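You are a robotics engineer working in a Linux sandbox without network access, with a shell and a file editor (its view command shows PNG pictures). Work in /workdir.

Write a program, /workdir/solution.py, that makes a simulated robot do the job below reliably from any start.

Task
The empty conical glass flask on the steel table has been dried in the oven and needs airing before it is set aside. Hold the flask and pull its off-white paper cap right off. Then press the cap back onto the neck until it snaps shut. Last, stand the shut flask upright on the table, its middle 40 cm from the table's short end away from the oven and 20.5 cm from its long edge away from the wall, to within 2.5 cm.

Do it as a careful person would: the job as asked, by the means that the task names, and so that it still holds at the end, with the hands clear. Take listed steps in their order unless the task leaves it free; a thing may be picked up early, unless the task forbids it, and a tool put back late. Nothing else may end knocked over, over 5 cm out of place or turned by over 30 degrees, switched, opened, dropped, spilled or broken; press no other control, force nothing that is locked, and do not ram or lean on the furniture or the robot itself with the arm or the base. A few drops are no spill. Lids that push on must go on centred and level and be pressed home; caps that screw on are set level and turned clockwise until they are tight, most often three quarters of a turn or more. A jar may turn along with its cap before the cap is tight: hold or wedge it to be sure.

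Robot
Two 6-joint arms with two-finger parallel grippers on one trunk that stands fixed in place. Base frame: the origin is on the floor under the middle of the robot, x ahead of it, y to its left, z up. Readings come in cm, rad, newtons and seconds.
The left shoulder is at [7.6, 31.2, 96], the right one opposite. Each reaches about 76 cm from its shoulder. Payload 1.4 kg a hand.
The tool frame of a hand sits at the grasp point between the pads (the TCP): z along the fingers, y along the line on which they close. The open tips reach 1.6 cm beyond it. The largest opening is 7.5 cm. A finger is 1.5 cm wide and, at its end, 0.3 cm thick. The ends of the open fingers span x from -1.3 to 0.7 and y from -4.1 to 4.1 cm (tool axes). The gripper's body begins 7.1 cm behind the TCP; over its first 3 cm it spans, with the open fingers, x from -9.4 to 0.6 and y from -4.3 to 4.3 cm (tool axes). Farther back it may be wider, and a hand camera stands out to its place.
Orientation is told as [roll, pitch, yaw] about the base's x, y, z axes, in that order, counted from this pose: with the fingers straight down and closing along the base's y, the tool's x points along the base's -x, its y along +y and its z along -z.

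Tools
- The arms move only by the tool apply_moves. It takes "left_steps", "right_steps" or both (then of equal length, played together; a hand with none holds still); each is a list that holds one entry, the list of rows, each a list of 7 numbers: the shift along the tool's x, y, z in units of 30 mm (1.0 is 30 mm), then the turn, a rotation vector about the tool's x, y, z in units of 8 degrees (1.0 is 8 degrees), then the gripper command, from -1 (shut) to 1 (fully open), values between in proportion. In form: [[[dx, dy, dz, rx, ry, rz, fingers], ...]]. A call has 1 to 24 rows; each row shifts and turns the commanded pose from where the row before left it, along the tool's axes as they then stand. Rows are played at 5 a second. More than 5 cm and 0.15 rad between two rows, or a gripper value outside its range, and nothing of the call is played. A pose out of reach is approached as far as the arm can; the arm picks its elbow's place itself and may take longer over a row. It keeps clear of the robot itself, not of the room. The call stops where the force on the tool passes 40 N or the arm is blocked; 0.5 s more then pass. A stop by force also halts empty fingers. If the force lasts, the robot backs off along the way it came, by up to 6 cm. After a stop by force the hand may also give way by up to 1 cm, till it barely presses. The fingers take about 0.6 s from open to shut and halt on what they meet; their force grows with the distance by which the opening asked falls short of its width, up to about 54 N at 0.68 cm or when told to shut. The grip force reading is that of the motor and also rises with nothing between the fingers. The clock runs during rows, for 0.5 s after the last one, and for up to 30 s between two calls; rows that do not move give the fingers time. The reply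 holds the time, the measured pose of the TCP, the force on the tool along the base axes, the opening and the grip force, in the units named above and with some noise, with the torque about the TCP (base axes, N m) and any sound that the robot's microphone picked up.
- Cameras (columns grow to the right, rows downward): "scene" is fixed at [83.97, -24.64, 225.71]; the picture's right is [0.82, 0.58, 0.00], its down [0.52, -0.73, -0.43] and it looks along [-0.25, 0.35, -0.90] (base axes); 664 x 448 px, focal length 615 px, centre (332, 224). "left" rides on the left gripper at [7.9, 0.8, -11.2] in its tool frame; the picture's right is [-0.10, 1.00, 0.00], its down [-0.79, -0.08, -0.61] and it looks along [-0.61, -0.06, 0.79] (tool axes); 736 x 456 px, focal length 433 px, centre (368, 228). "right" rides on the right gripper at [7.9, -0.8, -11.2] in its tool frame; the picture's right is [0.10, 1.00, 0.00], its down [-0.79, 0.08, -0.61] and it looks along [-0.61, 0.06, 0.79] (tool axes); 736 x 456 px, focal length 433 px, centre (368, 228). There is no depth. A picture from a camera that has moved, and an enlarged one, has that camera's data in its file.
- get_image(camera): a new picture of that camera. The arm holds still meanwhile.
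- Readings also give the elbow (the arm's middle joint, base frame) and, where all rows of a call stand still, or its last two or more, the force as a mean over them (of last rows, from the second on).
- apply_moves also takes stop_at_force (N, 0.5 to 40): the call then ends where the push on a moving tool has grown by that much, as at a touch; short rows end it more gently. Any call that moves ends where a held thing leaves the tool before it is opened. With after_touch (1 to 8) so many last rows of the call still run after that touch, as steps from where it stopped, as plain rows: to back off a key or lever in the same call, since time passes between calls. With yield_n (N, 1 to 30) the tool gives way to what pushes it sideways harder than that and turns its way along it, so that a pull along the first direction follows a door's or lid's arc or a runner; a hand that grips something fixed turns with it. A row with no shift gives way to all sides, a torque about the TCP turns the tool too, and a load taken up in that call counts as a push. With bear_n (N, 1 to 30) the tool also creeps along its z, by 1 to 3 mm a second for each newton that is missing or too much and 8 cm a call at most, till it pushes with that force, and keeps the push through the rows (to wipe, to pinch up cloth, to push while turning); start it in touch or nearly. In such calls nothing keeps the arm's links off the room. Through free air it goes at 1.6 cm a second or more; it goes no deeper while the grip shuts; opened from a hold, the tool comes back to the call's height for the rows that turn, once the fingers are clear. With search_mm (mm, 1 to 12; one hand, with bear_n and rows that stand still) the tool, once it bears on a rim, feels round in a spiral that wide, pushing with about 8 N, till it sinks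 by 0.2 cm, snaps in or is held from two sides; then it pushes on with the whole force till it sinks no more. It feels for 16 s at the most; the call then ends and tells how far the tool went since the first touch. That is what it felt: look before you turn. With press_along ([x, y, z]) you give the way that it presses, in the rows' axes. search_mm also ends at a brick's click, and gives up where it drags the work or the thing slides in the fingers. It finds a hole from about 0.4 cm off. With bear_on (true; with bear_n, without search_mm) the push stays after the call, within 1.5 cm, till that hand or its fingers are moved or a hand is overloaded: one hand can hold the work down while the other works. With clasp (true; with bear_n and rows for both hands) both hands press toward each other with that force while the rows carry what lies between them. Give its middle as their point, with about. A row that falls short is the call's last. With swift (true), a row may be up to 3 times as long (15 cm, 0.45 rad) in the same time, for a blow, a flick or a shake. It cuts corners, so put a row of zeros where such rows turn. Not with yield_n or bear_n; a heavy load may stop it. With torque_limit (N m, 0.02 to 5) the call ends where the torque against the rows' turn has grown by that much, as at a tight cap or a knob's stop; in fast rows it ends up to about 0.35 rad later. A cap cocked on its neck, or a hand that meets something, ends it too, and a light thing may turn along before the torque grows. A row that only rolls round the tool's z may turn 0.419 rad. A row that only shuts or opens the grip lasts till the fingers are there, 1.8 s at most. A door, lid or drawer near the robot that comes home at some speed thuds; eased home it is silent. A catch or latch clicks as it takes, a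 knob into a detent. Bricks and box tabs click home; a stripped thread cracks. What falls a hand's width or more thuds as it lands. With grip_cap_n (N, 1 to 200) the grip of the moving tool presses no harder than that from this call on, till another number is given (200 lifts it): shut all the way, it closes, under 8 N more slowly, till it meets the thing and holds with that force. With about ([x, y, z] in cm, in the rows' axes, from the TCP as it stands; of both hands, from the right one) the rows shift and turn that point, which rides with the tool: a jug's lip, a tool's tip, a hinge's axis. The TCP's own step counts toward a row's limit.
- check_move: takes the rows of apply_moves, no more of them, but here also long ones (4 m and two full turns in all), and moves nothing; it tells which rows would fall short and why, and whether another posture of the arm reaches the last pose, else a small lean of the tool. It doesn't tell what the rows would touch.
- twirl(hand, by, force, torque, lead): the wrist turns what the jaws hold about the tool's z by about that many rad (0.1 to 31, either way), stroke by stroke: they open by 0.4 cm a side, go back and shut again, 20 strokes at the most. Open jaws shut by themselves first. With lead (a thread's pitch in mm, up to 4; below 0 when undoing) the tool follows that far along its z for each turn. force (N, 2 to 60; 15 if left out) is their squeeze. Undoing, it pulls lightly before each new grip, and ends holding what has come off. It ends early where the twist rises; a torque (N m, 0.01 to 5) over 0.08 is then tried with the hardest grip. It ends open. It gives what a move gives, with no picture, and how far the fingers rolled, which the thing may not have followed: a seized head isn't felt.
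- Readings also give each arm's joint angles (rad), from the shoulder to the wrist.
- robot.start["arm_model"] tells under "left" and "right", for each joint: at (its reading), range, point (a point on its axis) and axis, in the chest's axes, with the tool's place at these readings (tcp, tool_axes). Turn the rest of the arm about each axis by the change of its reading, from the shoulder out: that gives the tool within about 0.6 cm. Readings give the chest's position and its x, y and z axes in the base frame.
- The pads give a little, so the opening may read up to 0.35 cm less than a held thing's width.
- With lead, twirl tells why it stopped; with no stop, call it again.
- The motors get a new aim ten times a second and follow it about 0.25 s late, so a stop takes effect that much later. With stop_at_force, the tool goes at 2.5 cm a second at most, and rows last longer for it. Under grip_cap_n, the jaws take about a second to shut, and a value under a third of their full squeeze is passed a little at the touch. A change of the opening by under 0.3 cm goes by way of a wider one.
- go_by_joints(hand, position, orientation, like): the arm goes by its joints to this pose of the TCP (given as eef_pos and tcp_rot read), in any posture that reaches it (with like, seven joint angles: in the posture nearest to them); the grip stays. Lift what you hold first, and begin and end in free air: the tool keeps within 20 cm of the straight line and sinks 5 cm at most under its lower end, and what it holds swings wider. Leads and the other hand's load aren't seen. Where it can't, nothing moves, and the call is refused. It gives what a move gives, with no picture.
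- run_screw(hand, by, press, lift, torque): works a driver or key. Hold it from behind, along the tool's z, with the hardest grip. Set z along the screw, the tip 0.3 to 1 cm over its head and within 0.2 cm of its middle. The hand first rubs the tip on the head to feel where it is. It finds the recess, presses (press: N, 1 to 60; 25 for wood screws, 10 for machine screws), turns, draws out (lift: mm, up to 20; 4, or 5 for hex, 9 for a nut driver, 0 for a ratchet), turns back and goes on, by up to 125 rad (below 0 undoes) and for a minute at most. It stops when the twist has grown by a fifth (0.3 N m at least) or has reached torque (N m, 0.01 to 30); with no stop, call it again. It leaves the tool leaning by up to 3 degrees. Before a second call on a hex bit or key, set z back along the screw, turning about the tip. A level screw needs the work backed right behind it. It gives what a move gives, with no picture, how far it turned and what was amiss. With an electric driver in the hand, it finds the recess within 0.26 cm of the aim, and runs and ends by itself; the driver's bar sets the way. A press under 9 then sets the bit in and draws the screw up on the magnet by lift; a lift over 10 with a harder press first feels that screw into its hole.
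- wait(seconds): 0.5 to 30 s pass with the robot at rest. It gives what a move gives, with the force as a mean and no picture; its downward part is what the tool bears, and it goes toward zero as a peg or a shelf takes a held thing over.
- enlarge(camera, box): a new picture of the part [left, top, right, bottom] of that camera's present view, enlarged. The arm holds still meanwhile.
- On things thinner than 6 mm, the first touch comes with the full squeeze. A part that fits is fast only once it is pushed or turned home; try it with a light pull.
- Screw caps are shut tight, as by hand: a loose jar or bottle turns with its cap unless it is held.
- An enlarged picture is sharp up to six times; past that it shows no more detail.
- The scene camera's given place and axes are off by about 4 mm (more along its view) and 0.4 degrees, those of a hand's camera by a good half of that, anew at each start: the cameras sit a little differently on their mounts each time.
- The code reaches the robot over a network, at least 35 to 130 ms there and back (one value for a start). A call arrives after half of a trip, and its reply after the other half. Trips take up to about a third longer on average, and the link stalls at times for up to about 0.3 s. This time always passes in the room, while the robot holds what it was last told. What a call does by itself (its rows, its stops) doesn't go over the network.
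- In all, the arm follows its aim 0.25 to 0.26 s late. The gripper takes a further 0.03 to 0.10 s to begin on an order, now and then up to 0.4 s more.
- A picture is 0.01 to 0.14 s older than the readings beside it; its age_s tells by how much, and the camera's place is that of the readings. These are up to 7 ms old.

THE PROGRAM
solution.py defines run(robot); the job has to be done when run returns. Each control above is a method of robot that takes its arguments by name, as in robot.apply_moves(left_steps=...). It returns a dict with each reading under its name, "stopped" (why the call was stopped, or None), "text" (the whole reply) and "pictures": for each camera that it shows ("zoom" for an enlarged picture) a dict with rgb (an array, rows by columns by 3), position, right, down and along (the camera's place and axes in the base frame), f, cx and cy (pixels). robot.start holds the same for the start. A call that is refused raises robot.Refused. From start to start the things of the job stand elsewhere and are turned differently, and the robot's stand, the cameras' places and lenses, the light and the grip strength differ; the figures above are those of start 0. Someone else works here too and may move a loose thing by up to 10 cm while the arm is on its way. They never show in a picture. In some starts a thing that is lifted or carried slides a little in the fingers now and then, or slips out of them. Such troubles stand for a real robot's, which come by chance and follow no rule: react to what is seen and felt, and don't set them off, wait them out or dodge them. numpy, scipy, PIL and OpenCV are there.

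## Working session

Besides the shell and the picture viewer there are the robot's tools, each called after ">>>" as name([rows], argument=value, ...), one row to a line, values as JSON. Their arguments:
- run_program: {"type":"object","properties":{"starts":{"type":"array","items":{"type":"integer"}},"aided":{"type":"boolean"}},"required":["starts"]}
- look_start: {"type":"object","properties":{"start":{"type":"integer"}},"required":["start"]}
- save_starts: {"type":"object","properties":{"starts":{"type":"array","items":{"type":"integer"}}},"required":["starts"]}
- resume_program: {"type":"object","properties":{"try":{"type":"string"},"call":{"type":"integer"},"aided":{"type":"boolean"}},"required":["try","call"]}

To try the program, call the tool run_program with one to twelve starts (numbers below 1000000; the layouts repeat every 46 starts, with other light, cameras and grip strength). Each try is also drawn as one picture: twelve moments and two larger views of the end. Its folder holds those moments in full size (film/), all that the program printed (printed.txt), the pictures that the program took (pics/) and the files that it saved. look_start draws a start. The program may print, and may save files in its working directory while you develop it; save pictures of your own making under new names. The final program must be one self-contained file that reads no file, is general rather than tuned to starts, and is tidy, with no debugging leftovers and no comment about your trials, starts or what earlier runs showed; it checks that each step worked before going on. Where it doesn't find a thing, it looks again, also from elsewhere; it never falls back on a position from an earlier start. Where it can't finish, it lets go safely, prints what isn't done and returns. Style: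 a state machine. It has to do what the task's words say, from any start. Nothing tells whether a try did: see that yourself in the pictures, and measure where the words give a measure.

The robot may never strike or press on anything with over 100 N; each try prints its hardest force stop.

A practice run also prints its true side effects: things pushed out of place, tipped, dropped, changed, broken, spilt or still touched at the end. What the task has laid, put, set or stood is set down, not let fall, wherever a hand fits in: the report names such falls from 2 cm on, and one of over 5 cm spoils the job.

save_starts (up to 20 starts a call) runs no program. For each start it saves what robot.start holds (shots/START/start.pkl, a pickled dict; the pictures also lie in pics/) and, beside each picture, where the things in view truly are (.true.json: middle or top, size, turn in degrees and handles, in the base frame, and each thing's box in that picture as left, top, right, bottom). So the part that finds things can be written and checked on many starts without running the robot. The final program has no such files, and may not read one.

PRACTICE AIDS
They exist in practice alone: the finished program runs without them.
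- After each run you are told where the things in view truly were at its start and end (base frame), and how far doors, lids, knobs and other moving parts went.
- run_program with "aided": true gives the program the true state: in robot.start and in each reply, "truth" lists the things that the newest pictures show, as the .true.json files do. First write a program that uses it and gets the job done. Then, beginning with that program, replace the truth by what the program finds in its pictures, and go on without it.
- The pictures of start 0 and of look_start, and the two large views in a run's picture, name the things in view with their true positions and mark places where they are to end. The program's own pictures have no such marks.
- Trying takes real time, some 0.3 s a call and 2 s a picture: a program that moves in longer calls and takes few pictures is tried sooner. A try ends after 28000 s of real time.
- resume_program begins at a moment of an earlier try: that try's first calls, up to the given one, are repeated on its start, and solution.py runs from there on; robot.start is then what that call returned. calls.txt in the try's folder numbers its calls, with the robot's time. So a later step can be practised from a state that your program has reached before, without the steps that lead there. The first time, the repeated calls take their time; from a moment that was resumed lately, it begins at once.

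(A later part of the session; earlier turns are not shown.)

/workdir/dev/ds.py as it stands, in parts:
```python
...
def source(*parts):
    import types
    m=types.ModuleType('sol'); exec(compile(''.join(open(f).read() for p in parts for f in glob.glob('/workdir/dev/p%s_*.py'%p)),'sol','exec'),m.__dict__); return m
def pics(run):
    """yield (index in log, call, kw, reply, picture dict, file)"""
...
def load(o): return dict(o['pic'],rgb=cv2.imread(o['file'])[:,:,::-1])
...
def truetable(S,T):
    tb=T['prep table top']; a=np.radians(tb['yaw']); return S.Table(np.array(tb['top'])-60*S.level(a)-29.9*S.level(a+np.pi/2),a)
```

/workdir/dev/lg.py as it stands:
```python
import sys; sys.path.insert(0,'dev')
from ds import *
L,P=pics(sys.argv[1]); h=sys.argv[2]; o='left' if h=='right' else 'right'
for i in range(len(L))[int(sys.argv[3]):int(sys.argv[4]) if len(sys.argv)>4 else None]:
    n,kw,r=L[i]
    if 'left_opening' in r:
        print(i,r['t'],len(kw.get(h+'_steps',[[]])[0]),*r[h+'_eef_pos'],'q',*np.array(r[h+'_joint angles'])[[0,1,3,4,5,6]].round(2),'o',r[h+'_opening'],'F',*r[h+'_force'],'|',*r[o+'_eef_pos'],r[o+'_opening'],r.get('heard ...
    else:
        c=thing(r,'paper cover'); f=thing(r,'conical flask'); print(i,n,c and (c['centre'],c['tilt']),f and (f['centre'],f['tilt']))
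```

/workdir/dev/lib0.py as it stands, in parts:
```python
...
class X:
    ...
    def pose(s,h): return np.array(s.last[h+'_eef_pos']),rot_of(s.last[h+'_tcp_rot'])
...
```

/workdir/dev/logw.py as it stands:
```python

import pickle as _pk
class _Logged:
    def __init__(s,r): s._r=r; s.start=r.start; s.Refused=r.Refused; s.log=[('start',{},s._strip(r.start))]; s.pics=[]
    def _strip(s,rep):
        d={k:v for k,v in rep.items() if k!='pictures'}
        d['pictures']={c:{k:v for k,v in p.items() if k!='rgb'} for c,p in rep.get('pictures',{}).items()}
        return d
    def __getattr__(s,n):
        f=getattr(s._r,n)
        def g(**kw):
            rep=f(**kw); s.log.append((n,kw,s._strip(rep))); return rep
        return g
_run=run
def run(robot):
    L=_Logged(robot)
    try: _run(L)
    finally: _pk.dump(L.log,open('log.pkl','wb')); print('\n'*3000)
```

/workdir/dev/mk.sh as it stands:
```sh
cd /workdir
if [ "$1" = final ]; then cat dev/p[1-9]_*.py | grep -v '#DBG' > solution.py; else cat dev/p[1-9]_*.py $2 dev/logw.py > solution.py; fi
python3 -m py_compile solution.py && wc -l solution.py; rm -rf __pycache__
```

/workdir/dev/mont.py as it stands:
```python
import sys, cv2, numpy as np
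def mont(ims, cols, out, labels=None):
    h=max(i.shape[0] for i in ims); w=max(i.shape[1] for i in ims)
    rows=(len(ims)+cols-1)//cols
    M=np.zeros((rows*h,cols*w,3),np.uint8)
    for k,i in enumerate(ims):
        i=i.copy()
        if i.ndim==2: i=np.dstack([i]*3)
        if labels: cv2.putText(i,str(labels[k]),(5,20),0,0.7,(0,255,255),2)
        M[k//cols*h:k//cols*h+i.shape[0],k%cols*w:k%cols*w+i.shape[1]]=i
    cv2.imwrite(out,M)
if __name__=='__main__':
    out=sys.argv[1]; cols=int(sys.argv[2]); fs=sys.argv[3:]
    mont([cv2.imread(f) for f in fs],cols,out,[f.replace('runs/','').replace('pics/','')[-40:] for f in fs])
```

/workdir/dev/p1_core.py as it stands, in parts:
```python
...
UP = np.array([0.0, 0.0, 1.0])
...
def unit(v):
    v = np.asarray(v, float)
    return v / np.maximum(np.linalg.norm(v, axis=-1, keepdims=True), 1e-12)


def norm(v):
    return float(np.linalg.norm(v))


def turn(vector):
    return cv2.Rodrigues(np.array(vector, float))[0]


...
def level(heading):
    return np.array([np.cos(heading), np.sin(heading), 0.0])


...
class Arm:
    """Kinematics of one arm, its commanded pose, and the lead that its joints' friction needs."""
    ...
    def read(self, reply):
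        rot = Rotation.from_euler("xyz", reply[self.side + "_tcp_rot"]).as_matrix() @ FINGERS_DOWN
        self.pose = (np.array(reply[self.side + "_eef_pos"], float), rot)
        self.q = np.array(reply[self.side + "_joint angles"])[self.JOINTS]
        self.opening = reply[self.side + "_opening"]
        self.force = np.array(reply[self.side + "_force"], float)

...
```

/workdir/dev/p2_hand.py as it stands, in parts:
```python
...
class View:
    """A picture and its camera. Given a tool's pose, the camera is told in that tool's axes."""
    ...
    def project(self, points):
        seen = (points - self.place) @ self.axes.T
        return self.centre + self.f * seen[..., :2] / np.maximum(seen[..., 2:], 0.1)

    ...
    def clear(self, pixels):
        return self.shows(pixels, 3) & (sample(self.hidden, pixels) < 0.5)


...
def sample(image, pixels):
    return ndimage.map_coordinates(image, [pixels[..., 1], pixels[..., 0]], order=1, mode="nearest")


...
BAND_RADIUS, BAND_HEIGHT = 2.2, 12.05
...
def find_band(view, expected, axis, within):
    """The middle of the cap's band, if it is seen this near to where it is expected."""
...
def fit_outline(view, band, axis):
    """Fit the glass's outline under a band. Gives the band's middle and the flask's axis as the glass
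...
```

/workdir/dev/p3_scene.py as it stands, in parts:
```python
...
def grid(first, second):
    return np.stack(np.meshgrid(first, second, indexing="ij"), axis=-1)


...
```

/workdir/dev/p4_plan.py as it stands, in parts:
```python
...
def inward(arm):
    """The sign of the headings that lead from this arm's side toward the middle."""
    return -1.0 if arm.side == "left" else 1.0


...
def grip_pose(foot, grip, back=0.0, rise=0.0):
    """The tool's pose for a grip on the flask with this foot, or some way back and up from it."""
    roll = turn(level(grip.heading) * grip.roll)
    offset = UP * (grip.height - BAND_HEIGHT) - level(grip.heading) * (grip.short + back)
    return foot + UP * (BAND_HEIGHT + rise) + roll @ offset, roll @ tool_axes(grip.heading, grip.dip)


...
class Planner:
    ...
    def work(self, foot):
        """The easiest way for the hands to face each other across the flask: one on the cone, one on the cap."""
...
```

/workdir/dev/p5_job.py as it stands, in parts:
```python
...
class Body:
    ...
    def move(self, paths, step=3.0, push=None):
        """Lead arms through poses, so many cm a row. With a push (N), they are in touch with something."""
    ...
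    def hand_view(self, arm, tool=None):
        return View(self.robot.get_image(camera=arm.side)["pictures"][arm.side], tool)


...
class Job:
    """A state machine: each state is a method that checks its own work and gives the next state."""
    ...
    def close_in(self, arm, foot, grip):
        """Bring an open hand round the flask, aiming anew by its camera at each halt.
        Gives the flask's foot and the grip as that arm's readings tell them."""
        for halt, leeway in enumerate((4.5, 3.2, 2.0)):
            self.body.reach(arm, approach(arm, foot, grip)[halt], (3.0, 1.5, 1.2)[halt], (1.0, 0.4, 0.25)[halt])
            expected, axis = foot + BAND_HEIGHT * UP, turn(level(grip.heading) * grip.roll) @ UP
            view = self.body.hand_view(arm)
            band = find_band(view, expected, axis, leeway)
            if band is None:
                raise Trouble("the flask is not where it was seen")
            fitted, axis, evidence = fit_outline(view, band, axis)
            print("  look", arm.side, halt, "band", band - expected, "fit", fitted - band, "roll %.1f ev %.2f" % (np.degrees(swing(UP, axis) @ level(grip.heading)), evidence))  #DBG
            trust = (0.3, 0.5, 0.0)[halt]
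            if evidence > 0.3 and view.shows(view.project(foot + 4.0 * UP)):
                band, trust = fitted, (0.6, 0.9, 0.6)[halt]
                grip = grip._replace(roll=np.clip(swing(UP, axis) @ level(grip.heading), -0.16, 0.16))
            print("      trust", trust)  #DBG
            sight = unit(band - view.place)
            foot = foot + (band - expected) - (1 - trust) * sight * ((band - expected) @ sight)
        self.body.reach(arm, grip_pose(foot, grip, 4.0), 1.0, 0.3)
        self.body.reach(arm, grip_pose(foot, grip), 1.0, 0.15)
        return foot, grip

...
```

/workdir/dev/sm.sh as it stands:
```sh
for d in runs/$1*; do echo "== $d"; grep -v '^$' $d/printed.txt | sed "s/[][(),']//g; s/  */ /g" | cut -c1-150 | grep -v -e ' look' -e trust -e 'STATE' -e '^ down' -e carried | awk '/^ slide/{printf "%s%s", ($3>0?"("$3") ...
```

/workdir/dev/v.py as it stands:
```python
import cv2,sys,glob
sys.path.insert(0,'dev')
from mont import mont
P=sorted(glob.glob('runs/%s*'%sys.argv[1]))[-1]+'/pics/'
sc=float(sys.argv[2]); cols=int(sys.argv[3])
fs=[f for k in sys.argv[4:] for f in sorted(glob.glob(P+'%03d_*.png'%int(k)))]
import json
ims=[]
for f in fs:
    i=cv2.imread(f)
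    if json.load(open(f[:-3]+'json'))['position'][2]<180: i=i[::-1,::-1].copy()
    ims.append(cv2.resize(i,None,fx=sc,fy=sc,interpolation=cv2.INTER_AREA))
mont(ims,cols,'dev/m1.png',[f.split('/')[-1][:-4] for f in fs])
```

View /workdir/dev/m1.png

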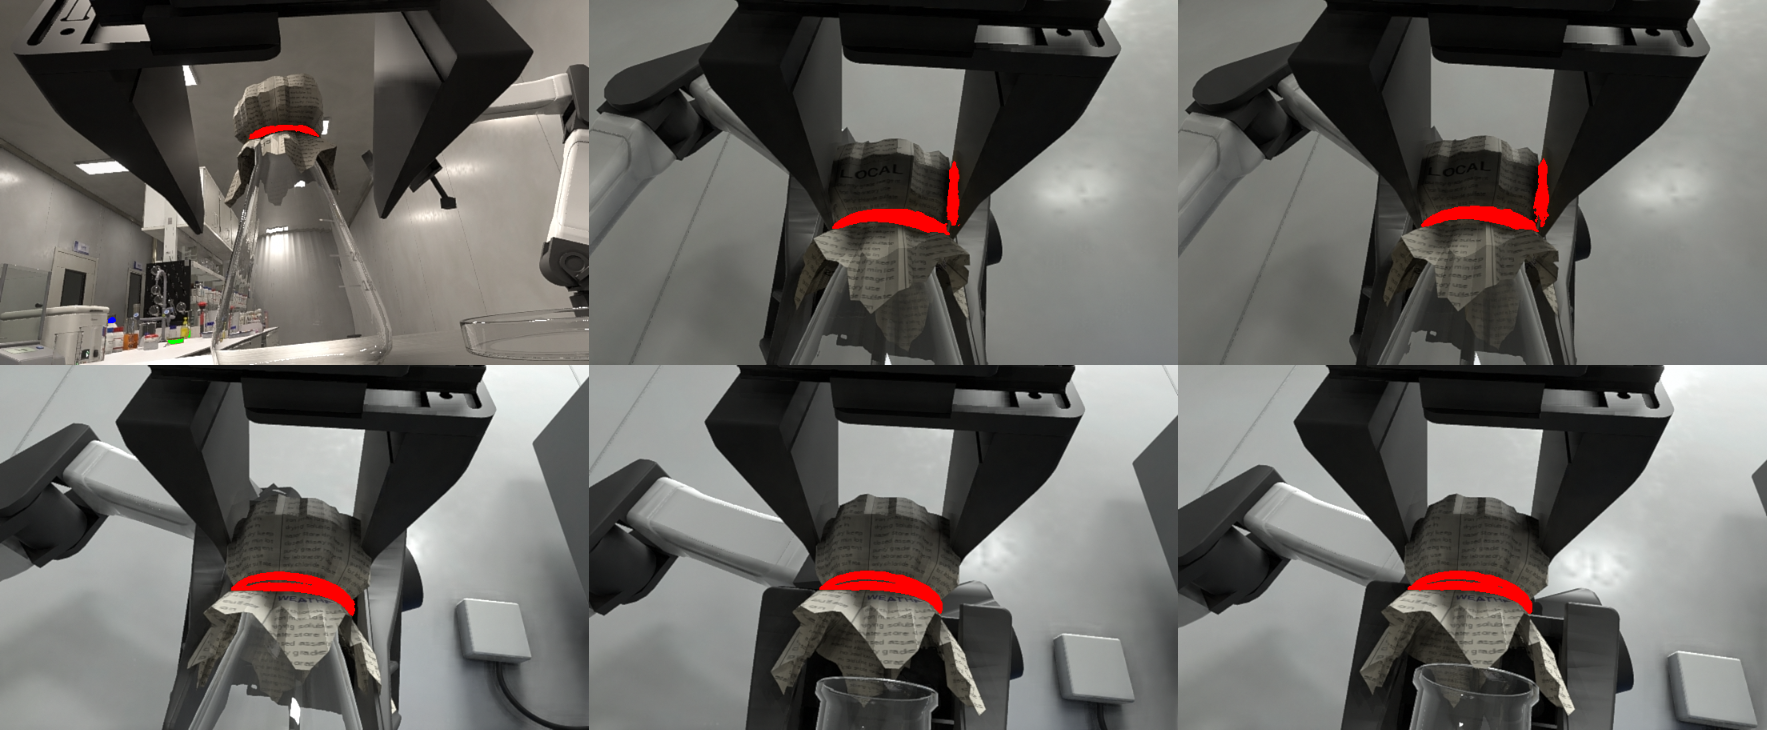

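```bash
cd /workdir && cat > /tmp/a.py <<'E'
import sys; sys.path.insert(0,'dev')
from ds import *
S=source(1,2)
L,P=pics('021_start1'); o=[o for o in P if o['file'].endswith('038_left.png')][0]
r=L[o['i']-1][2]; arm=S.Arm(L[0][2],'left'); arm.read(r)
v=S.View(load(o),arm.pose); print(v.place,v.axes)
ims=[]
for y in (3.75,-3.75):
    xs=np.arange(-10,3,.025); zs=np.arange(-9,3,.025)
    g=S.grid(xs,zs); pts=np.stack([g[...,0],np.full(g.shape[:2],y),g[...,1]],-1)
    im=np.clip(S.sample(v.grey,v.project(pts))*2.2,0,255).astype(np.uint8); im=cv2.cvtColor(im,cv2.COLOR_GRAY2BGR)
    im[::40,:,1]=160; im[:,::40,1]=160; im[400,:]=(0,0,255); im[:,360]=(0,0,255); ims.append(im)
mont(ims,2,'dev/m1.png')
E
python3 /tmp/a.py; grep -h 'band in hand' runs/02[01]*/printed.txt | tr -d '\n'; grep 'band in hand' runs/021_start12/printed.txt
```

```text
[  8.     0.86 -11.16] [[-0.1   1.    0.  ]
 [-0.79 -0.08 -0.61]
 [-0.61 -0.06  0.79]]
  band in hand [ 2.   -0.03  0.48]  band in hand [ 1.82 -0.06  0.27]  band in hand [1.79 0.23 0.39]  band in hand [ 1.69 -0.03  0.2 ]  band in hand [1.88 0.05 0.11]  band in hand [ 1.68 -0.19  0.07]  band in hand [ 1.56 -0.24  0.63]  band in hand [ 2.04 -0.05  0.05]  band in hand [1.7  0.11 0.43]  band in hand [1.74 0.16 0.09]  band in hand [ 2.03  0.24 -0.06]  band in hand None  band in hand None  band in hand [ 1.38 -0.34  0.94]  band in hand [1.9  0.28 0.42]  band in hand [ 1.64 -0.28  0.54]  band in hand [1.51 0.1  1.09]  band in hand [1.9  0.05 0.1 ]  band in hand [ 2.02  0.38 -0.03]  band in hand [1.81 0.02 0.15]  band in hand [ 2.04 -0.05  0.05]Traceback (most recent call last):
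  File "/tmp/a.py", line 10, in <module>
    g=S.grid(xs,zs); pts=np.stack([g[...,0],np.full(g.shape[:2],y),g[...,1]],-1)
      ^^^^^^
AttributeError: module 'sol' has no attribute 'grid'
```

View /workdir/dev/m1.png

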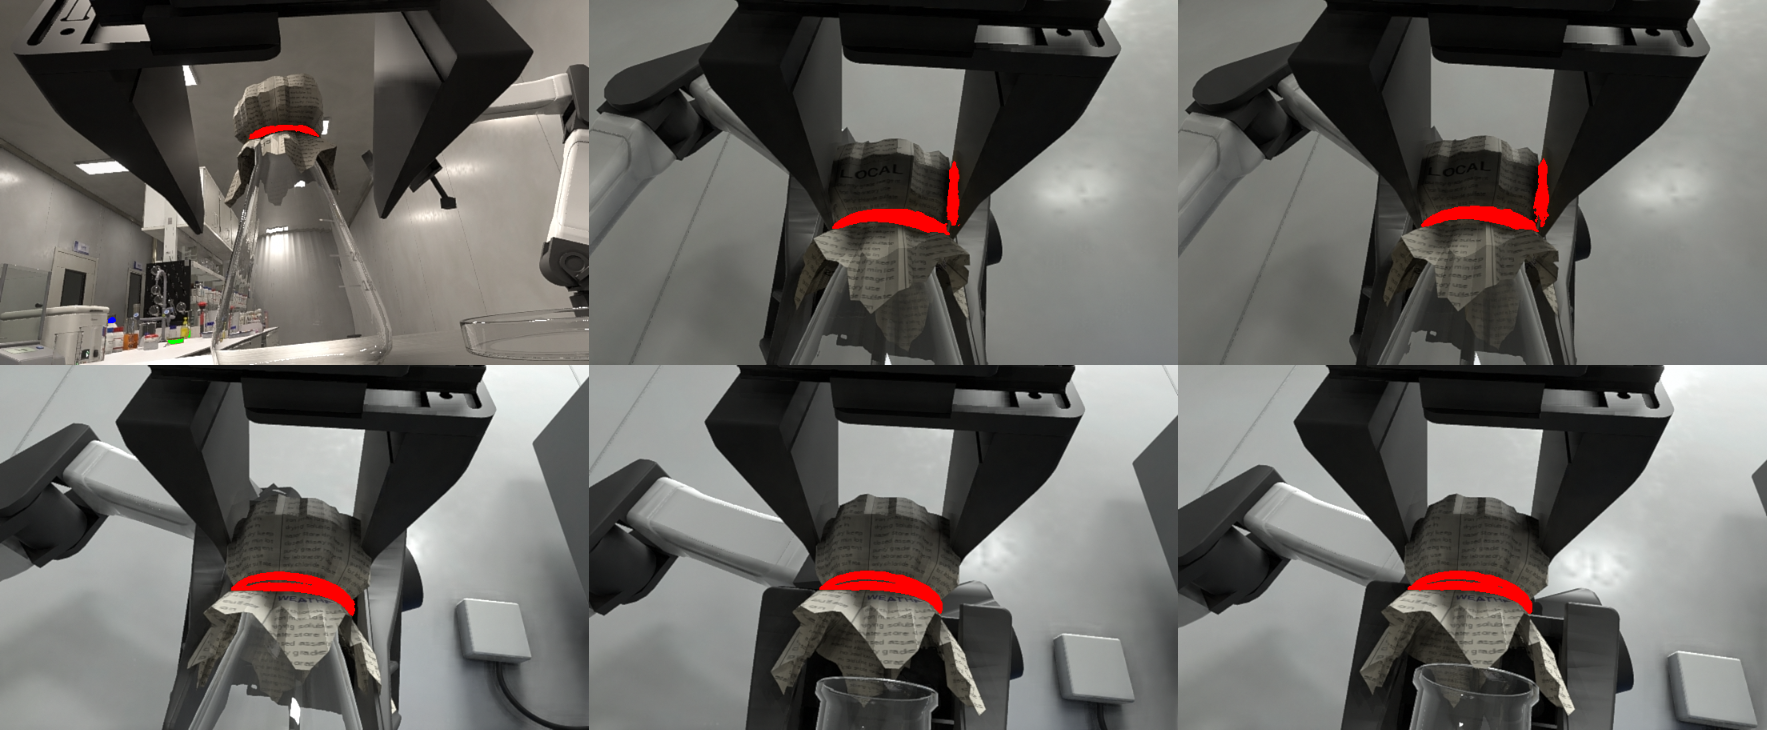

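```bash
cd /workdir && sed -i 's/source(1,2)/source(1,2,3)/' /tmp/a.py && python3 /tmp/a.py
```

```text
[  8.     0.86 -11.16] [[-0.1   1.    0.  ]
 [-0.79 -0.08 -0.61]
 [-0.61 -0.06  0.79]]
```

View /workdir/dev/m1.png

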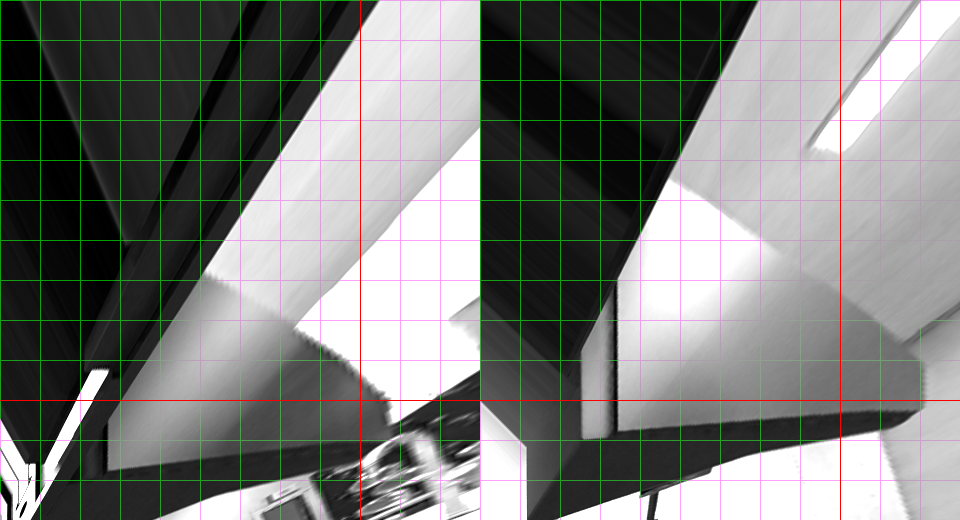

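```bash
cd /workdir && python3 dev/lg.py 021_start12 left 8 30 | cut -c1-150; cat > dev/t11.py <<'E'
import sys; sys.path.insert(0,'dev')
from ds import *
for d in sorted(sum((glob.glob('runs/%s*'%a) for a in sys.argv[1:]),[])):
    L=pickle.load(open(d+'/log.pkl','rb')); M=[(kw,r) for n,kw,r in L if n=='apply_moves']
    for i,(kw,r) in enumerate(M):
        if kw.get('grip_cap_n')==40:
            p='left' if 'left_steps' in kw else 'right'; h='left' if p=='right' else 'right'
            j=max(k for k in range(i) if M[k][0].get('grip_cap_n')==28); e=max(k for k in range(i) if h+'_steps' in M[k][0])
            P=lambda k:np.array(M[k][1][h+'_eef_pos'])*[1,1 if h=='left' else -1,1]
            print(d[5:],h[0],'close',P(j)-P(j-1),'press',P(e)-P(j),'approach',P(i-1)-P(e),'grip',P(i+1)-P(i-1),r[p+'_opening'])
E
python3 dev/t11.py 020 021
```

```text
8 get_image ([51.9, 7.8, 102.7], 0) ([51.9, 7.8, 97.1], 0)
9 12.1 1 52.06 12.05 97.79 q 0.07 0.83 0.96 1.29 0.3 -1.46 o 7.5 F 3.5 1.1 -0.1 | 32.67 -30.96 111.09 7.49  
10 13.7 5 51.91 7.87 97.62 q 0.16 0.75 1.13 0.93 0.31 -1.17 o 7.5 F 7.1 1.7 0.1 | 32.66 -30.96 111.09 7.49  
11 14.4 1 51.92 8.06 97.59 q 0.16 0.74 1.13 0.94 0.32 -1.16 o 7.5 F -2.3 0.0 -0.2 | 32.66 -30.97 111.09 7.49  
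12 16.2 1 51.87 8.15 97.84 q 0.16 0.74 1.12 0.96 0.32 -1.17 o 5.5 F 1.6 -0.7 -0.3 | 32.66 -30.97 111.09 7.49  
13 17.2 2 51.9 8.11 97.71 q 0.16 0.75 1.11 0.96 0.32 -1.17 o 5.5 F -8.3 -1.0 0.6 | 32.66 -30.97 111.08 7.49  
14 18.6 2 51.91 8.21 97.57 q 0.16 0.75 1.11 0.97 0.33 -1.18 o 5.54 F 4.9 0.6 8.1 | 32.66 -30.97 111.08 7.49  
15 21.3 0 51.9 8.21 97.58 q 0.16 0.75 1.11 0.97 0.33 -1.18 o 5.54 F 4.9 0.0 6.4 | 44.66 -5.77 103.26 7.49  
16 get_image ([51.9, 7.8, 102.7], 0) ([51.9, 7.9, 97.1], 0)
17 23.5 0 51.91 8.21 97.57 q 0.16 0.75 1.11 0.97 0.33 -1.18 o 5.54 F 4.7 -0.7 6.8 | 50.31 0.33 101.64 7.49  
18 get_image ([51.9, 7.8, 102.7], 0) ([51.9, 7.9, 97.1], 0)
19 25.9 0 51.9 8.21 97.57 q 0.16 0.75 1.11 0.96 0.33 -1.18 o 5.54 F 4.4 0.7 8.2 | 50.66 4.56 106.28 7.49  
20 get_image ([51.9, 7.9, 102.7], 0) ([51.9, 7.9, 97.1], 0)
21 26.8 0 51.9 8.21 97.57 q 0.16 0.75 1.11 0.96 0.33 -1.18 o 5.54 F 4.8 0.8 7.6 | 50.78 5.13 105.78 7.49  
22 27.6 0 51.9 8.21 97.57 q 0.16 0.75 1.11 0.96 0.33 -1.18 o 5.54 F 3.7 0.0 6.7 | 50.88 5.1 106.16 7.49  
23 29.1 0 51.97 8.36 97.59 q 0.15 0.75 1.11 0.96 0.33 -1.18 o 5.54 F 4.7 0.3 7.3 | 51.26 8.77 106.37 7.49  
24 29.9 0 51.98 8.36 97.59 q 0.15 0.75 1.11 0.96 0.33 -1.18 o 5.54 F 3.8 1.4 7.4 | 51.26 8.81 106.36 7.49  
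25 30.6 0 52.0 8.41 97.59 q 0.15 0.75 1.11 0.96 0.33 -1.18 o 5.54 F 3.0 1.7 7.4 | 51.28 8.89 106.41 7.49  
26 31.4 0 52.01 8.43 97.59 q 0.15 0.75 1.11 0.96 0.33 -1.18 o 5.54 F 4.0 1.9 7.0 | 51.28 8.92 106.4 7.49  
27 33.2 0 52.05 8.54 97.57 q 0.15 0.75 1.11 0.96 0.33 -1.18 o 5.54 F 3.8 1.4 7.9 | 51.15 9.52 106.27 4.47  
28 34.1 0 52.05 8.56 97.57 q 0.15 0.75 1.11 0.96 0.33 -1.18 o 5.54 F 3.5 1.1 6.9 | 51.19 9.59 106.33 4.47  
29 get_image ([52.1, 8.4, 102.7], 0) ([52.1, 8.4, 97.1], 0)
020_start0 l close [ 0.05 -0.11 -0.04] press [ 0.05  0.09 -0.28] approach [-0.04  0.   -0.01] grip [0.   0.02 0.01] 4.57
020_start13 l close [ 0.07 -0.05  0.28] press [ 0.05  0.15 -0.32] approach [-0.02 -0.01 -0.01] grip [0.   0.01 0.  ] 4.51
020_start22 l close [ 0.02  0.01 -0.01] press [ 0.02  0.18 -0.28] approach [0. 0. 0.] grip [-0.05 -0.01  0.  ] 4.55
020_start29 l close [-0.08  0.05  0.06] press [-0.04  0.07 -0.25] approach [0.   0.   0.01] grip [0.01 0.   0.  ] 4.52
020_start3 r close [ 0.07 -0.07 -0.16] press [ 0.04  0.01 -0.31] approach [ 0.15  0.24 -0.03] grip [0.03 0.12 0.01] 4.46
020_start40 r close [ 0.21 -0.09  0.18] press [-0.05  0.04 -0.33] approach [-0.01  0.01  0.  ] grip [-0.01  0.03  0.  ] 4.55
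021_start1 l close [ 0.    0.05 -0.01] press [ 0.07  0.18 -0.19] approach [-0.01 -0.05 -0.03] grip [0.06 0.01 0.01] 4.59
021_start12 l close [-0.05  0.09  0.25] press [ 0.04  0.06 -0.27] approach [0.1  0.22 0.02] grip [ 0.04  0.13 -0.02] 4.47
021_start14 r close [-0.02 -0.01  0.01] press [ 0.01  0.07 -0.24] approach [-0.02 -0.01  0.  ] grip [0.01 0.   0.  ] 4.56
021_start18 r close [0.   0.05 0.  ] press [ 0.07  0.06 -0.28] approach [-0.02  0.   -0.03] grip [0.   0.01 0.  ] 4.55
021_start24 r close [-0.13 -0.01 -0.05] press [-0.22  0.17 -0.36] approach [-0.02 -0.04  0.01] grip [0.01 0.   0.  ] 4.5
021_start35 l close [-0.11  0.    0.01] press [-0.03  0.09 -0.18] approach [-0.01 -0.01  0.  ] grip [0.04 0.02 0.  ] 4.52
021_start35 l close [-0.04 -0.04  0.11] press [-0.01  0.08 -0.21] approach [-0.01 -0.02  0.  ] grip [0.04 0.01 0.  ] 4.53
021_start35 l close [ 0.03  0.06 -0.03] press [ 0.01  0.05 -0.21] approach [-0.02 -0.03  0.  ] grip [0.05 0.02 0.01] 4.48
021_start38 l close [-0.01 -0.01  0.05] press [ 0.03  0.07 -0.2 ] approach [0. 0. 0.] grip [0.01 0.   0.01] 4.62
021_start4 l close [-0.11  0.07 -0.06] press [-0.07 -0.01 -0.33] approach [-0.02  0.    0.  ] grip [ 0.02 -0.01  0.01] 4.56
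021_start5 r close [-0.12  0.05 -0.61] press [-0.03  0.03 -0.38] approach [-0.02 -0.01  0.  ] grip [ 0.03 -0.01  0.01] 4.54
021_start6 l close [ 0.01 -0.02 -0.02] press [ 0.05  0.06 -0.3 ] approach [-0.02  0.    0.  ] grip [-0.01  0.    0.  ] 4.63
021_start8 l close [0.03 0.06 0.08] press [-0.04  0.04 -0.31] approach [0.01 0.05 0.  ] grip [-0.06  0.    0.  ] 4.52
021_start9 r close [ 0.1  -0.07  0.14] press [ 0.06  0.04 -0.19] approach [-0.04 -0.01 -0.01] grip [0.04 0.02 0.  ] 4.5
```

```bash
cd /workdir && python3 -c "import cv2; print(cv2.__version__)" && cat > dev/t12.py <<'E'
import sys,time; sys.path.insert(0,'dev')
from ds import *
S=source(1,2,3)
from scipy.spatial.transform import Rotation
def room(view,tool,table,dbg=None):
    hand=np.array([[x,y*s,z] for s in (1,-1) for x,y,z in ((1.2,4.3,2),(-1.5,4.3,2),(1.3,6,-4.5),(1.3,6.5,-7.5),(-9.4,9,-10))])
    cv2.fillConvexPoly(view.hidden,cv2.convexHull(np.rint(view.project(tool[0]+hand@tool[1].T)).astype(np.int32)),1.)
    g=np.clip(np.sqrt(view.grey)*16,0,255).astype(np.uint8)
    lines=cv2.createLineSegmentDetector(quant=1.0).detect(g)[0].reshape(-1,2,2)
    lines=lines[view.clear(lines.mean(1))&(np.linalg.norm(lines[:,0]-lines[:,1],axis=1)>25)]
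    rays=view.rays(lines); n=np.cross(rays[:,0],rays[:,1]); ln=np.linalg.norm(n,axis=1); n=n/ln[:,None]
    axes=np.vstack([table.axes,S.UP]); rng=np.random.default_rng(0); best=np.zeros((1,3))
    for spread,tol in ((.07,.02),(.02,.012),(.007,.008),(.003,.006)):
        tries=(best+rng.normal(0,spread,(3000//len(best),len(best),3))).reshape(-1,3)
        d=np.abs(n@Rotation.from_rotvec(tries).as_matrix()@axes.T); fit=np.exp(-(d.min(2)/(tol+.0006/ln))**2)
        sc=fit@ln-10*(tries**2).sum(1); o=np.argsort(-sc)[:15]; best=tries[o]
    k=d[o[0]].argmin(1); w=fit[o[0]]*ln; J=np.cross(axes[k],n); cov=np.linalg.inv((J*w[:,None]).T@J+1e-4*np.eye(3))
    if dbg is not None:
        for l,kk,f in zip(lines.astype(int),k,fit[o[0]]): cv2.line(dbg,tuple(l[0].tolist()),tuple(l[1].tolist()),[(0,0,255),(0,255,0),(255,0,0)][kk] if f>.4 else (0,200,200),2)
    return best[0],w.sum(),np.sqrt(np.diag(cov))
ims=[]
for d in sorted(sum((glob.glob('runs/%s*'%a) for a in sys.argv[1:]),[])):
    L=pickle.load(open(d+'/log.pkl','rb')); L,P=pics(d[5:]+'/' if 0 else d[5:]); table=S.truetable(S,{t['name']:t for t in L[0][2]['truth']}); cnt=0; out=[]
    for o in P:
        if o['cam']=='scene': continue
        r=next(L[i][2] for i in range(o['i'],-1,-1) if 'left_opening' in L[i][2]); arm=S.Arm(L[0][2],o['cam']); arm.read(r)
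        if arm.opening<7: break
        v=S.View(load(o)); im=np.ascontiguousarray(v.rgb[:,:,::-1].astype(np.uint8)); sp,sc,sd=room(v,arm.pose,table,im)
        fw=S.unit(arm.pose[1][:,2]*[1,1,0]); out.append('%s r%.1f p%.1f y%.1f (%.0f)'%(o['cam'][0],*np.degrees([sp@fw,sp@np.cross(S.UP,fw),sp[2]]),sd[:2].max()))
        if len(out)<=6 and len(ims)<12: ims.append(cv2.resize(im[::-1,::-1],None,fx=.6,fy=.6))
    print(d[9:],' | '.join(out[-6:]))
mont(ims,3,'dev/m1.png')
E
python3 dev/t12.py 020 021; for d in runs/02[01]*; do echo -n "${d:9} "; grep -v '^$' $d/printed.txt | sed '/band in hand/q' | grep -o 'roll [-0-9.]*' | tail -6 | tr -d 'rol\n'; echo; done
```

```text
4.12.0
start0  -1.7 -1.6 -1.2 1.6 0.5 0.5
start13  -0.2 1.1 1.5 -2.2 -3.5 -3.5
start22  2.8 3.9 4.3 -0.2 -0.0 -0.0
start29  0.0 -0.6 -0.7 -1.0 -1.5 -1.5
start3  1.3 1.1 0.7 -0.3 0.3 0.3
start40  0.7 0.5 0.4 4.1 4.9 4.9
start1  -3.3 -4.0 -3.6 -1.7 -1.5 -1.5
start12  -2.8 -3.0 -3.2 -7.0 -9.0 -9.0
start14  0.6 0.0 -0.2 0.5 0.7 0.7
start18  1.5 1.1 1.0 -0.8 -0.5 -0.5
start24  -2.8 -3.5 -3.5 -0.6 0.1 0.1
start35  -1.2 -1.2 -0.5 3.8 4.7 4.7
start38  0.3 -0.8 -0.6 -5.1 -6.3 -6.3
start4  4.2 5.9 5.6 0.7 1.8 1.8
start5  0.1 -0.3 -0.6 3.7 4.8 4.8
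start6  -3.1 -2.5 -2.6 -2.1 -2.6 -2.6
start8  5.1 3.8 3.8 -5.1 -6.8 -6.8
start9  1.0 0.5 0.6 2.3 2.9 2.9Traceback (most recent call last):
  File "/workdir/dev/t12.py", line 23, in <module>
    L=pickle.load(open(d+'/log.pkl','rb')); L,P=pics(d[5:]+'/' if 0 else d[5:]); table=S.truetable(S,{t['name']:t for t in L[0][2]['truth']}); cnt=0; out=[]
                                                                                       ^^^^^^^^^^^
AttributeError: module 'sol' has no attribute 'truetable'
```

View /workdir/dev/m1.png

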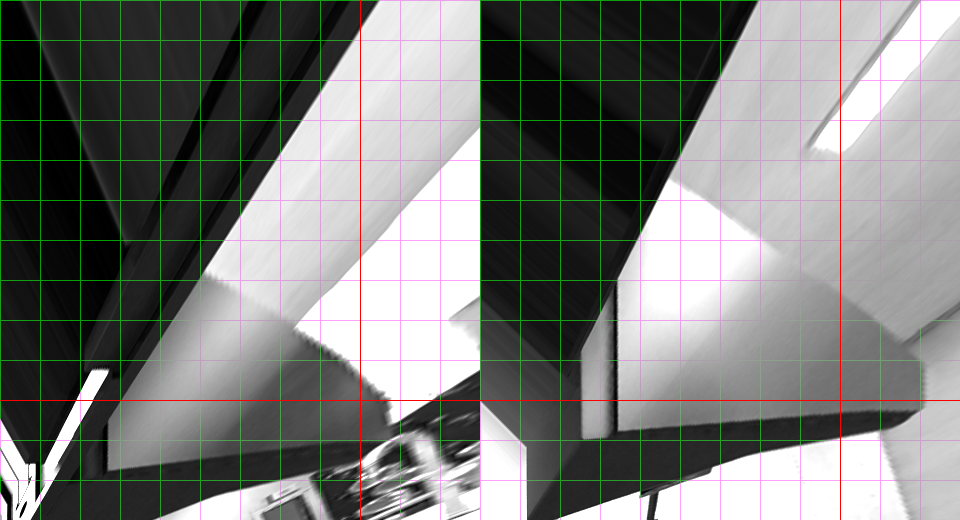

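```bash
cd /workdir && sed -i 's/S.truetable/truetable/' dev/t12.py && python3 dev/t12.py 020 021
```

```text
start0 l r-1.4 p-0.5 y0.5 (1) | l r-1.5 p-0.4 y-0.3 (1) | l r-1.5 p-0.6 y0.8 (1) | r r1.9 p-5.4 y-1.1 (1) | r r0.5 p-4.4 y0.1 (1) | r r3.3 p2.9 y-7.7 (4)
start13 l r0.3 p-2.0 y-1.3 (1) | l r1.0 p-2.0 y-0.8 (1) | l r1.1 p-2.0 y-1.2 (1) | r r-2.7 p-2.3 y1.7 (1) | r r-3.5 p-1.7 y1.4 (1) | r r-0.1 p6.0 y7.6 (2)
start22 l r3.8 p-0.2 y-2.0 (1) | l r4.1 p0.3 y-2.3 (1) | l r4.2 p0.3 y-1.3 (1) | r r-0.1 p0.2 y1.2 (1) | r r-0.2 p0.1 y1.5 (1) | r r-3.3 p-3.5 y7.6 (2)
start29 l r-0.2 p1.8 y-0.9 (1) | l r-0.0 p1.1 y-0.6 (1) | l r0.1 p1.1 y-0.7 (1) | r r-1.1 p-1.0 y0.2 (2) | r r-1.3 p-0.8 y0.1 (3) | r r-0.6 p0.9 y7.1 (3)
start3 r r1.3 p-1.0 y2.7 (1) | r r0.6 p-1.1 y-0.0 (1) | r r0.4 p-1.3 y-2.4 (1) | l r-0.2 p-2.7 y-1.7 (1) | l r0.5 p-3.1 y-1.1 (1) | l r1.4 p-1.2 y-2.3 (2)
start40 r r1.0 p-2.4 y-1.4 (2) | r r0.7 p-1.8 y-1.1 (1) | r r0.7 p-2.0 y-2.1 (1) | l r4.6 p-0.9 y-1.8 (1) | l r4.9 p-0.4 y-1.2 (1) | l r-1.0 p6.6 y-2.3 (2)
start1 l r-2.8 p2.5 y0.3 (1) | l r-3.4 p1.3 y1.4 (1) | l r-3.8 p1.3 y-0.6 (1) | r r-1.9 p-0.8 y0.4 (1) | r r-2.1 p0.0 y1.8 (1) | r r-5.3 p-4.0 y9.3 (2)
start12 l r-3.1 p-0.2 y0.8 (1) | l r-3.1 p-0.9 y1.2 (1) | l r-3.3 p-1.2 y1.0 (1) | r r3.1 p0.9 y3.7 (2) | r r-9.3 p-3.8 y1.6 (1) | r r-3.7 p5.3 y10.6 (3)
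start14 r r-0.2 p-0.2 y0.5 (1) | r r-0.3 p-0.2 y0.8 (1) | r r-0.4 p0.2 y-7.2 (2) | l r0.7 p-0.5 y0.3 (1) | l r0.9 p-0.1 y0.6 (1) | l r0.7 p-0.5 y0.7 (1)
start18 r r1.5 p-2.0 y-0.7 (2) | r r1.0 p-1.8 y-0.3 (2) | r r1.0 p-1.7 y0.7 (2) | l r-0.7 p0.9 y-1.4 (1) | l r-0.6 p0.1 y-1.4 (1) | l r-0.4 p-0.0 y-0.2 (2)
start24 r r-3.0 p-1.3 y0.2 (2) | r r-3.5 p-0.5 y0.0 (2) | r r-3.4 p-0.6 y0.0 (1) | l r-1.0 p-0.5 y-1.2 (1) | l r-0.4 p-1.1 y-1.6 (1) | l r-0.9 p-1.4 y7.3 (3)
start35 l r-0.9 p0.3 y-1.5 (1) | l r-0.6 p-0.9 y-0.2 (1) | l r-0.5 p-0.9 y-0.0 (1) | r r4.0 p0.2 y-2.3 (1) | r r4.5 p0.0 y-1.3 (1) | r r3.1 p2.3 y5.7 (3)
start38 l r0.2 p2.1 y-0.8 (1) | l r-0.4 p1.5 y-1.9 (1) | l r-0.4 p1.4 y-0.9 (1) | r r-5.1 p-0.4 y2.8 (2) | r r-5.7 p-0.7 y1.1 (3) | r r-6.0 p0.2 y3.8 (3)
start4 l r5.4 p-0.9 y-0.8 (1) | l r5.6 p0.6 y-1.3 (1) | l r5.4 p0.5 y-0.5 (1) | r r1.0 p2.1 y1.3 (1) | r r1.3 p0.9 y-1.0 (1) | r r1.3 p0.8 y-0.1 (2)
start5 r r0.0 p-1.7 y1.1 (2) | r r-0.5 p-1.9 y0.1 (1) | r r-0.7 p-1.9 y-3.0 (1) | l r4.6 p1.2 y-2.8 (1) | l r4.8 p0.6 y-0.9 (1) | l r5.1 p0.3 y0.4 (1)
start6 l r-3.1 p-0.8 y0.9 (1) | l r-3.0 p-1.2 y0.6 (1) | l r-3.0 p-1.2 y0.2 (1) | r r-2.2 p-0.6 y3.0 (1) | r r-2.9 p-0.9 y2.2 (1) | r r-3.6 p-0.3 y1.2 (2)
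start8 l r3.2 p-1.1 y-1.1 (1) | l r3.9 p0.0 y-1.6 (1) | l r3.9 p-0.0 y-0.5 (1) | r r-5.2 p-4.8 y2.4 (1) | r r-6.8 p-3.4 y2.0 (1) | r r-1.8 p7.1 y-11.3 (2)
start9 r r1.4 p-1.9 y-0.6 (23) | r r0.9 p-2.1 y-0.6 (1) | r r0.9 p-2.3 y-2.3 (1) | l r2.1 p-2.7 y0.6 (1) | l r2.7 p-1.8 y0.6 (1) | l r3.0 p-1.6 y-3.8 (2)
```

```bash
cd /workdir && cat > dev/x5.py <<'E'

def harness(self):
    arm=self.work.holder
    foot,grip=self.close_in(arm,self.flask,self.work.hold._replace(dip=.2,height=8.6,short=4.6))
    for h in np.arange(8.6,4.6,-.4):
        pose=grip_pose(foot,grip._replace(height=h)); self.body.move({arm:[pose,pose]},.5,0*UP)
        v=self.body.hand_view(arm); b=find_band(v,foot+BAND_HEIGHT*UP,UP,4)
        cam=arm.pose[0]+arm.pose[1]@[7.9,.8*-inward(arm),-11.2]
        print('H %.1f read %.2f cam %.2f'%(h,arm.pose[0][2]-foot[2],cam[2]-foot[2]),arm.force,None if b is None else fit_outline(v,b,turn(level(grip.heading)*grip.roll)@UP)[0]-cam)
    self.body.move({arm:[grip_pose(foot,grip,3,3)]})
Job.hold_flask=harness
Job.recover=lambda self:None
E
sed -i 's/enumerate((4.5, 3.2, 2.0))/enumerate((4.5, 3.5, 3.0))/' dev/p5_job.py; sh dev/mk.sh dev dev/x5.py
```

```text
1022 solution.py
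```

>>> run_program(starts=[0,18], aided=true)

```text
start 0: the program ran to its end; ended at 37 s after 36 calls; force stops 0; side effects: none; picture: runs/022_start0/film.png
truly, at the start (base frame, cm): conical flask middle [54.8, 10.3, 97.1], turned -19.0 degrees; prep table top top [90.0, 22.4, 90.0], turned 0.0 degrees; petri dish middle [40.0, 10.0, 90.7], turned -180.0 degrees
truly, at the end (base frame, cm): conical flask middle [54.8, 10.3, 97.1], turned -19.0 degrees; prep table top top [90.0, 22.4, 90.0], turned 0.0 degrees; paper cover middle [54.8, 10.3, 102.7], turned -19.0 degrees; sample box lid middle [65.0, 30.7, 94.1], turned -180.0 degrees; petri dish middle [40.0, 10.0, 90.7], turned -180.0 degrees; sample box middle [65.0, 30.7, 92.3], turned -180.0 degrees

start 18: the program ran to its end; ended at 33 s after 34 calls; force stops 0; side effects: none; picture: runs/022_start18/film.png
truly, at the start (base frame, cm): conical flask middle [55.2, 7.2, 97.1], turned -86.0 degrees; prep table top top [86.5, -26.6, 90.0], turned -45.0 degrees; petri dish middle [42.4, 0.0, 90.7], turned 135.0 degrees; paper cover middle [55.2, 7.2, 102.7], turned -86.0 degrees
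truly, at the end (base frame, cm): conical flask middle [55.2, 7.2, 97.1], turned -86.0 degrees; prep table top top [86.5, -26.6, 90.0], turned -45.0 degrees; paper cover middle [55.2, 7.2, 102.7], turned -86.0 degrees; petri dish middle [42.4, 0.0, 90.7], turned 135.0 degrees; sample box lid middle [86.1, 8.3, 94.1], turned 135.0 degrees; sample box middle [86.1, 8.3, 92.3], turned 135.0 degrees
```

```bash
cd /workdir && sh dev/sm.sh 022
```

```text
== runs/022_start0
flask 54.46 10.61 90. 24.94 17.66
work 2.359233700100292 left -84. 88. 17.19 54.46 10.61 90. 
H 8.6 read 8.38 cam 2.86 -0.3 -0.9 -1.4 1.8 -18.2 10.2
H 8.2 read 8.20 cam 2.65 -1.1 0.2 1.8 1.44 -18.1 10.35
H 7.8 read 7.77 cam 2.23 1.2 0.3 1.5 1.59 -18.95 11.45
H 7.4 read 7.62 cam 2.10 7.2 4.3 3.6 1.52 -18.56 11.26
H 7.0 read 7.58 cam 2.05 3.8 1.5 4.3 1.56 -18.55 11.3 
H 6.6 read 7.57 cam 2.04 5.6 3.4 6.9 1.52 -19.12 11.73
H 6.2 read 7.56 cam 2.02 2.1 2.3 7.3 1.53 -19.18 11.73
H 5.8 read 7.55 cam 1.99 3.8 1.6 8.8 1.52 -19.21 11.79
H 5.4 read 7.54 cam 1.97 2.9 2. 9.8 1.49 -18.63 11.33
H 5.0 read 7.54 cam 1.95 2.8 2.6 11. 1.5 -18.96 11.6 
== runs/022_start18
flask 55.43 7.35 90. 14. 31.29
work 2.6555670912403184 right 92. -80. 17.19 55.43 7.35 90. 
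H 8.6 read 8.64 cam 3.11 -3.7 -0.7 -0.2 -1.21 17.13 9. 
H 8.2 read 8.30 cam 2.75 -2.1 -0.5 -0.3 -1.3 17.32 9.49
H 7.8 read 7.96 cam 2.44 -4.6 0. -0.2 -1.26 17.3 9.8 
H 7.4 read 7.55 cam 2.03 2.4 -0.2 1.5 -1.31 17.41 10.31
H 7.0 read 7.29 cam 1.74 -0.3 0.3 1. -1.19 17.34 10.55
H 6.6 read 7.15 cam 1.57 -3.3 -1.6 2.1 -1.31 17.19 10.6 
H 6.2 read 7.21 cam 1.61 5.9 0.3 4.1 -1.31 16.97 10.49
H 5.8 read 7.18 cam 1.53 0.2 -0.4 5.9 -1.44 17.07 10.53
H 5.4 read 7.18 cam 1.52 3.9 -0.5 7. -1.5 17.06 10.56
H 5.0 read 7.12 cam 1.48 -8.7 -1.8 5.4 -1.45 17.02 10.54
```

```bash
cd /workdir && python3 dev/lg.py 021_start12 right 48 58 | cut -c1-150; python3 dev/lg.py 021_start12 right 86 104 | cut -c1-150; cat > /tmp/a.py <<'E'
import sys; sys.path.insert(0,'dev')
from ds import *
import collections
c=collections.Counter()
for d in glob.glob('runs/02[01]*'):
    for n,kw,r in pickle.load(open(d+'/log.pkl','rb')):
        for k in r: c[k]+=1
print([(k,v) for k,v in c.items() if not k.startswith(('left_','right_'))])
E
python3 /tmp/a.py; python3 dev/v.py 021_start12 0.8 2 9 23 111 64
```

```text
48 56.7 8 49.8 9.77 112.21 q 0.52 0.5 1.34 -0.14 0.59 -0.53 o 4.47 F 3.6 1.8 0.6 | 52.12 8.71 97.6 5.47  
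49 57.4 1 49.66 9.72 112.21 q 0.52 0.49 1.36 -0.16 0.6 -0.53 o 4.47 F 6.7 3.1 2.6 | 52.12 8.71 97.6 5.47  
50 58.2 1 49.62 9.78 112.1 q 0.52 0.49 1.36 -0.16 0.59 -0.53 o 4.47 F 0.0 -1.5 0.5 | 52.12 8.71 97.6 5.47  
51 59.0 1 49.63 9.8 112.09 q 0.52 0.5 1.36 -0.15 0.6 -0.55 o 4.47 F -3.6 -3.5 1.1 | 52.12 8.71 97.6 5.47  
52 64.3 24 50.14 10.02 111.99 q 0.52 0.53 1.35 -0.24 0.55 -0.53 o 4.47 F -3.0 -2.9 6.3 | 52.13 8.73 97.57 5.47  
53 67.3 12 50.66 9.97 111.2 q 0.5 0.59 1.26 -0.19 0.53 -0.29 o 4.47 F -7.4 -4.5 4.1 | 52.13 8.73 97.57 5.47  
54 get_image ([51.5, 9.1, 107.8], 3) ([52.2, 8.5, 97.1], 0)
55 69.0 5 50.82 9.89 110.24 q 0.5 0.6 1.23 -0.1 0.56 -0.29 o 4.47 F -0.3 -1.0 2.2 | 52.12 8.72 97.58 5.47  
56 70.1 3 50.96 10.01 110.2 q 0.5 0.6 1.26 -0.16 0.55 -0.29 o 4.47 F 4.1 0.8 4.9 | 52.12 8.72 97.57 5.47  
57 71.3 3 50.97 9.97 110.13 q 0.5 0.6 1.26 -0.16 0.55 -0.29 o 4.47 F 2.0 0.4 7.4 | 52.12 8.71 97.57 5.47  
86 111.5 4 50.72 9.72 110.92 q 0.5 0.6 1.21 -0.07 0.55 -0.29 o 4.47 F -0.6 -0.2 -2.2 | 52.07 8.59 97.6 5.46  
87 112.6 3 50.72 9.6 110.7 q 0.5 0.6 1.2 -0.03 0.56 -0.29 o 4.47 F -6.4 -3.3 -2.5 | 52.06 8.58 97.6 5.46  
88 114.0 4 50.74 9.64 111.24 q 0.5 0.6 1.19 -0.04 0.55 -0.3 o 4.47 F -0.4 0.2 -1.9 | 52.06 8.58 97.6 5.46  
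89 114.7 1 50.71 9.55 110.95 q 0.5 0.6 1.2 -0.04 0.55 -0.29 o 4.47 F -1.8 -1.3 0.8 | 52.06 8.57 97.6 5.46  
90 115.7 2 50.69 9.6 110.99 q 0.5 0.6 1.2 -0.03 0.55 -0.3 o 4.47 F -2.2 -2.4 -1.5 | 52.05 8.57 97.6 5.46  
91 116.7 2 50.97 9.53 111.38 q 0.5 0.6 1.19 -0.05 0.56 -0.29 o 4.47 F -0.9 -0.6 -1.6 | 52.05 8.57 97.6 5.46  
92 117.4 1 50.99 9.68 111.46 q 0.5 0.6 1.19 -0.06 0.56 -0.29 o 4.47 F -9.4 -4.9 -3.4 | 52.05 8.57 97.6 5.46  
93 get_image ([51.8, 8.6, 107.9], 2) ([52.1, 8.4, 97.1], 0)
94 get_image ([51.8, 8.6, 107.9], 2) ([52.1, 8.4, 97.1], 0)
95 120.0 9 49.97 9.5 112.2 q 0.52 0.48 1.39 -0.19 0.63 -0.54 o 4.47 F 7.6 2.8 1.5 | 52.02 8.53 97.61 5.46  
96 120.9 2 49.88 9.42 112.18 q 0.53 0.47 1.4 -0.19 0.63 -0.54 o 4.47 F 2.0 0.3 -1.0 | 51.94 8.4 97.59 5.46  
97 121.9 2 49.81 9.44 112.13 q 0.53 0.47 1.4 -0.18 0.63 -0.55 o 4.47 F -0.4 -2.4 -1.0 | 51.9 8.36 97.59 5.47  
98 122.8 2 49.77 9.47 112.13 q 0.53 0.47 1.4 -0.18 0.63 -0.54 o 4.47 F 5.8 1.6 2.5 | 51.89 8.35 97.59 5.47  
99 125.2 9 50.42 9.47 111.03 q 0.5 0.58 1.21 -0.04 0.55 -0.3 o 4.47 F -3.7 -2.3 -1.9 | 51.88 8.32 97.62 5.46  
100 126.2 2 50.1 9.53 111.25 q 0.5 0.58 1.21 -0.04 0.53 -0.28 o 4.47 F -8.4 -4.9 -1.6 | 51.88 8.32 97.61 5.46  
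101 127.2 2 50.25 9.61 111.77 q 0.5 0.58 1.2 -0.05 0.53 -0.29 o 4.47 F -0.4 -0.6 0.7 | 51.89 8.33 97.61 5.46  
102 128.1 2 50.55 9.59 111.63 q 0.5 0.59 1.21 -0.06 0.55 -0.29 o 4.47 F -4.3 -2.8 -1.1 | 51.88 8.33 97.61 5.46  
103 get_image ([51.4, 8.5, 108.1], 2) ([51.9, 8.1, 97.1], 0)
[('stopped', 1948), ('text', 1948), ('t', 1576), ('chest position', 1576), ('chest axes', 1576), ('truth', 1948), ('arm_model', 18), ('pictures', 1948), ("left joints allow a turn about the tool's z of", 747), ("right joints allow a turn about the tool's z of", 811), ('taken', 372), ('heard', 44), ('stopped in row 10 (right hand)', 1), ('stopped in row 10 (left hand)', 1)]
```

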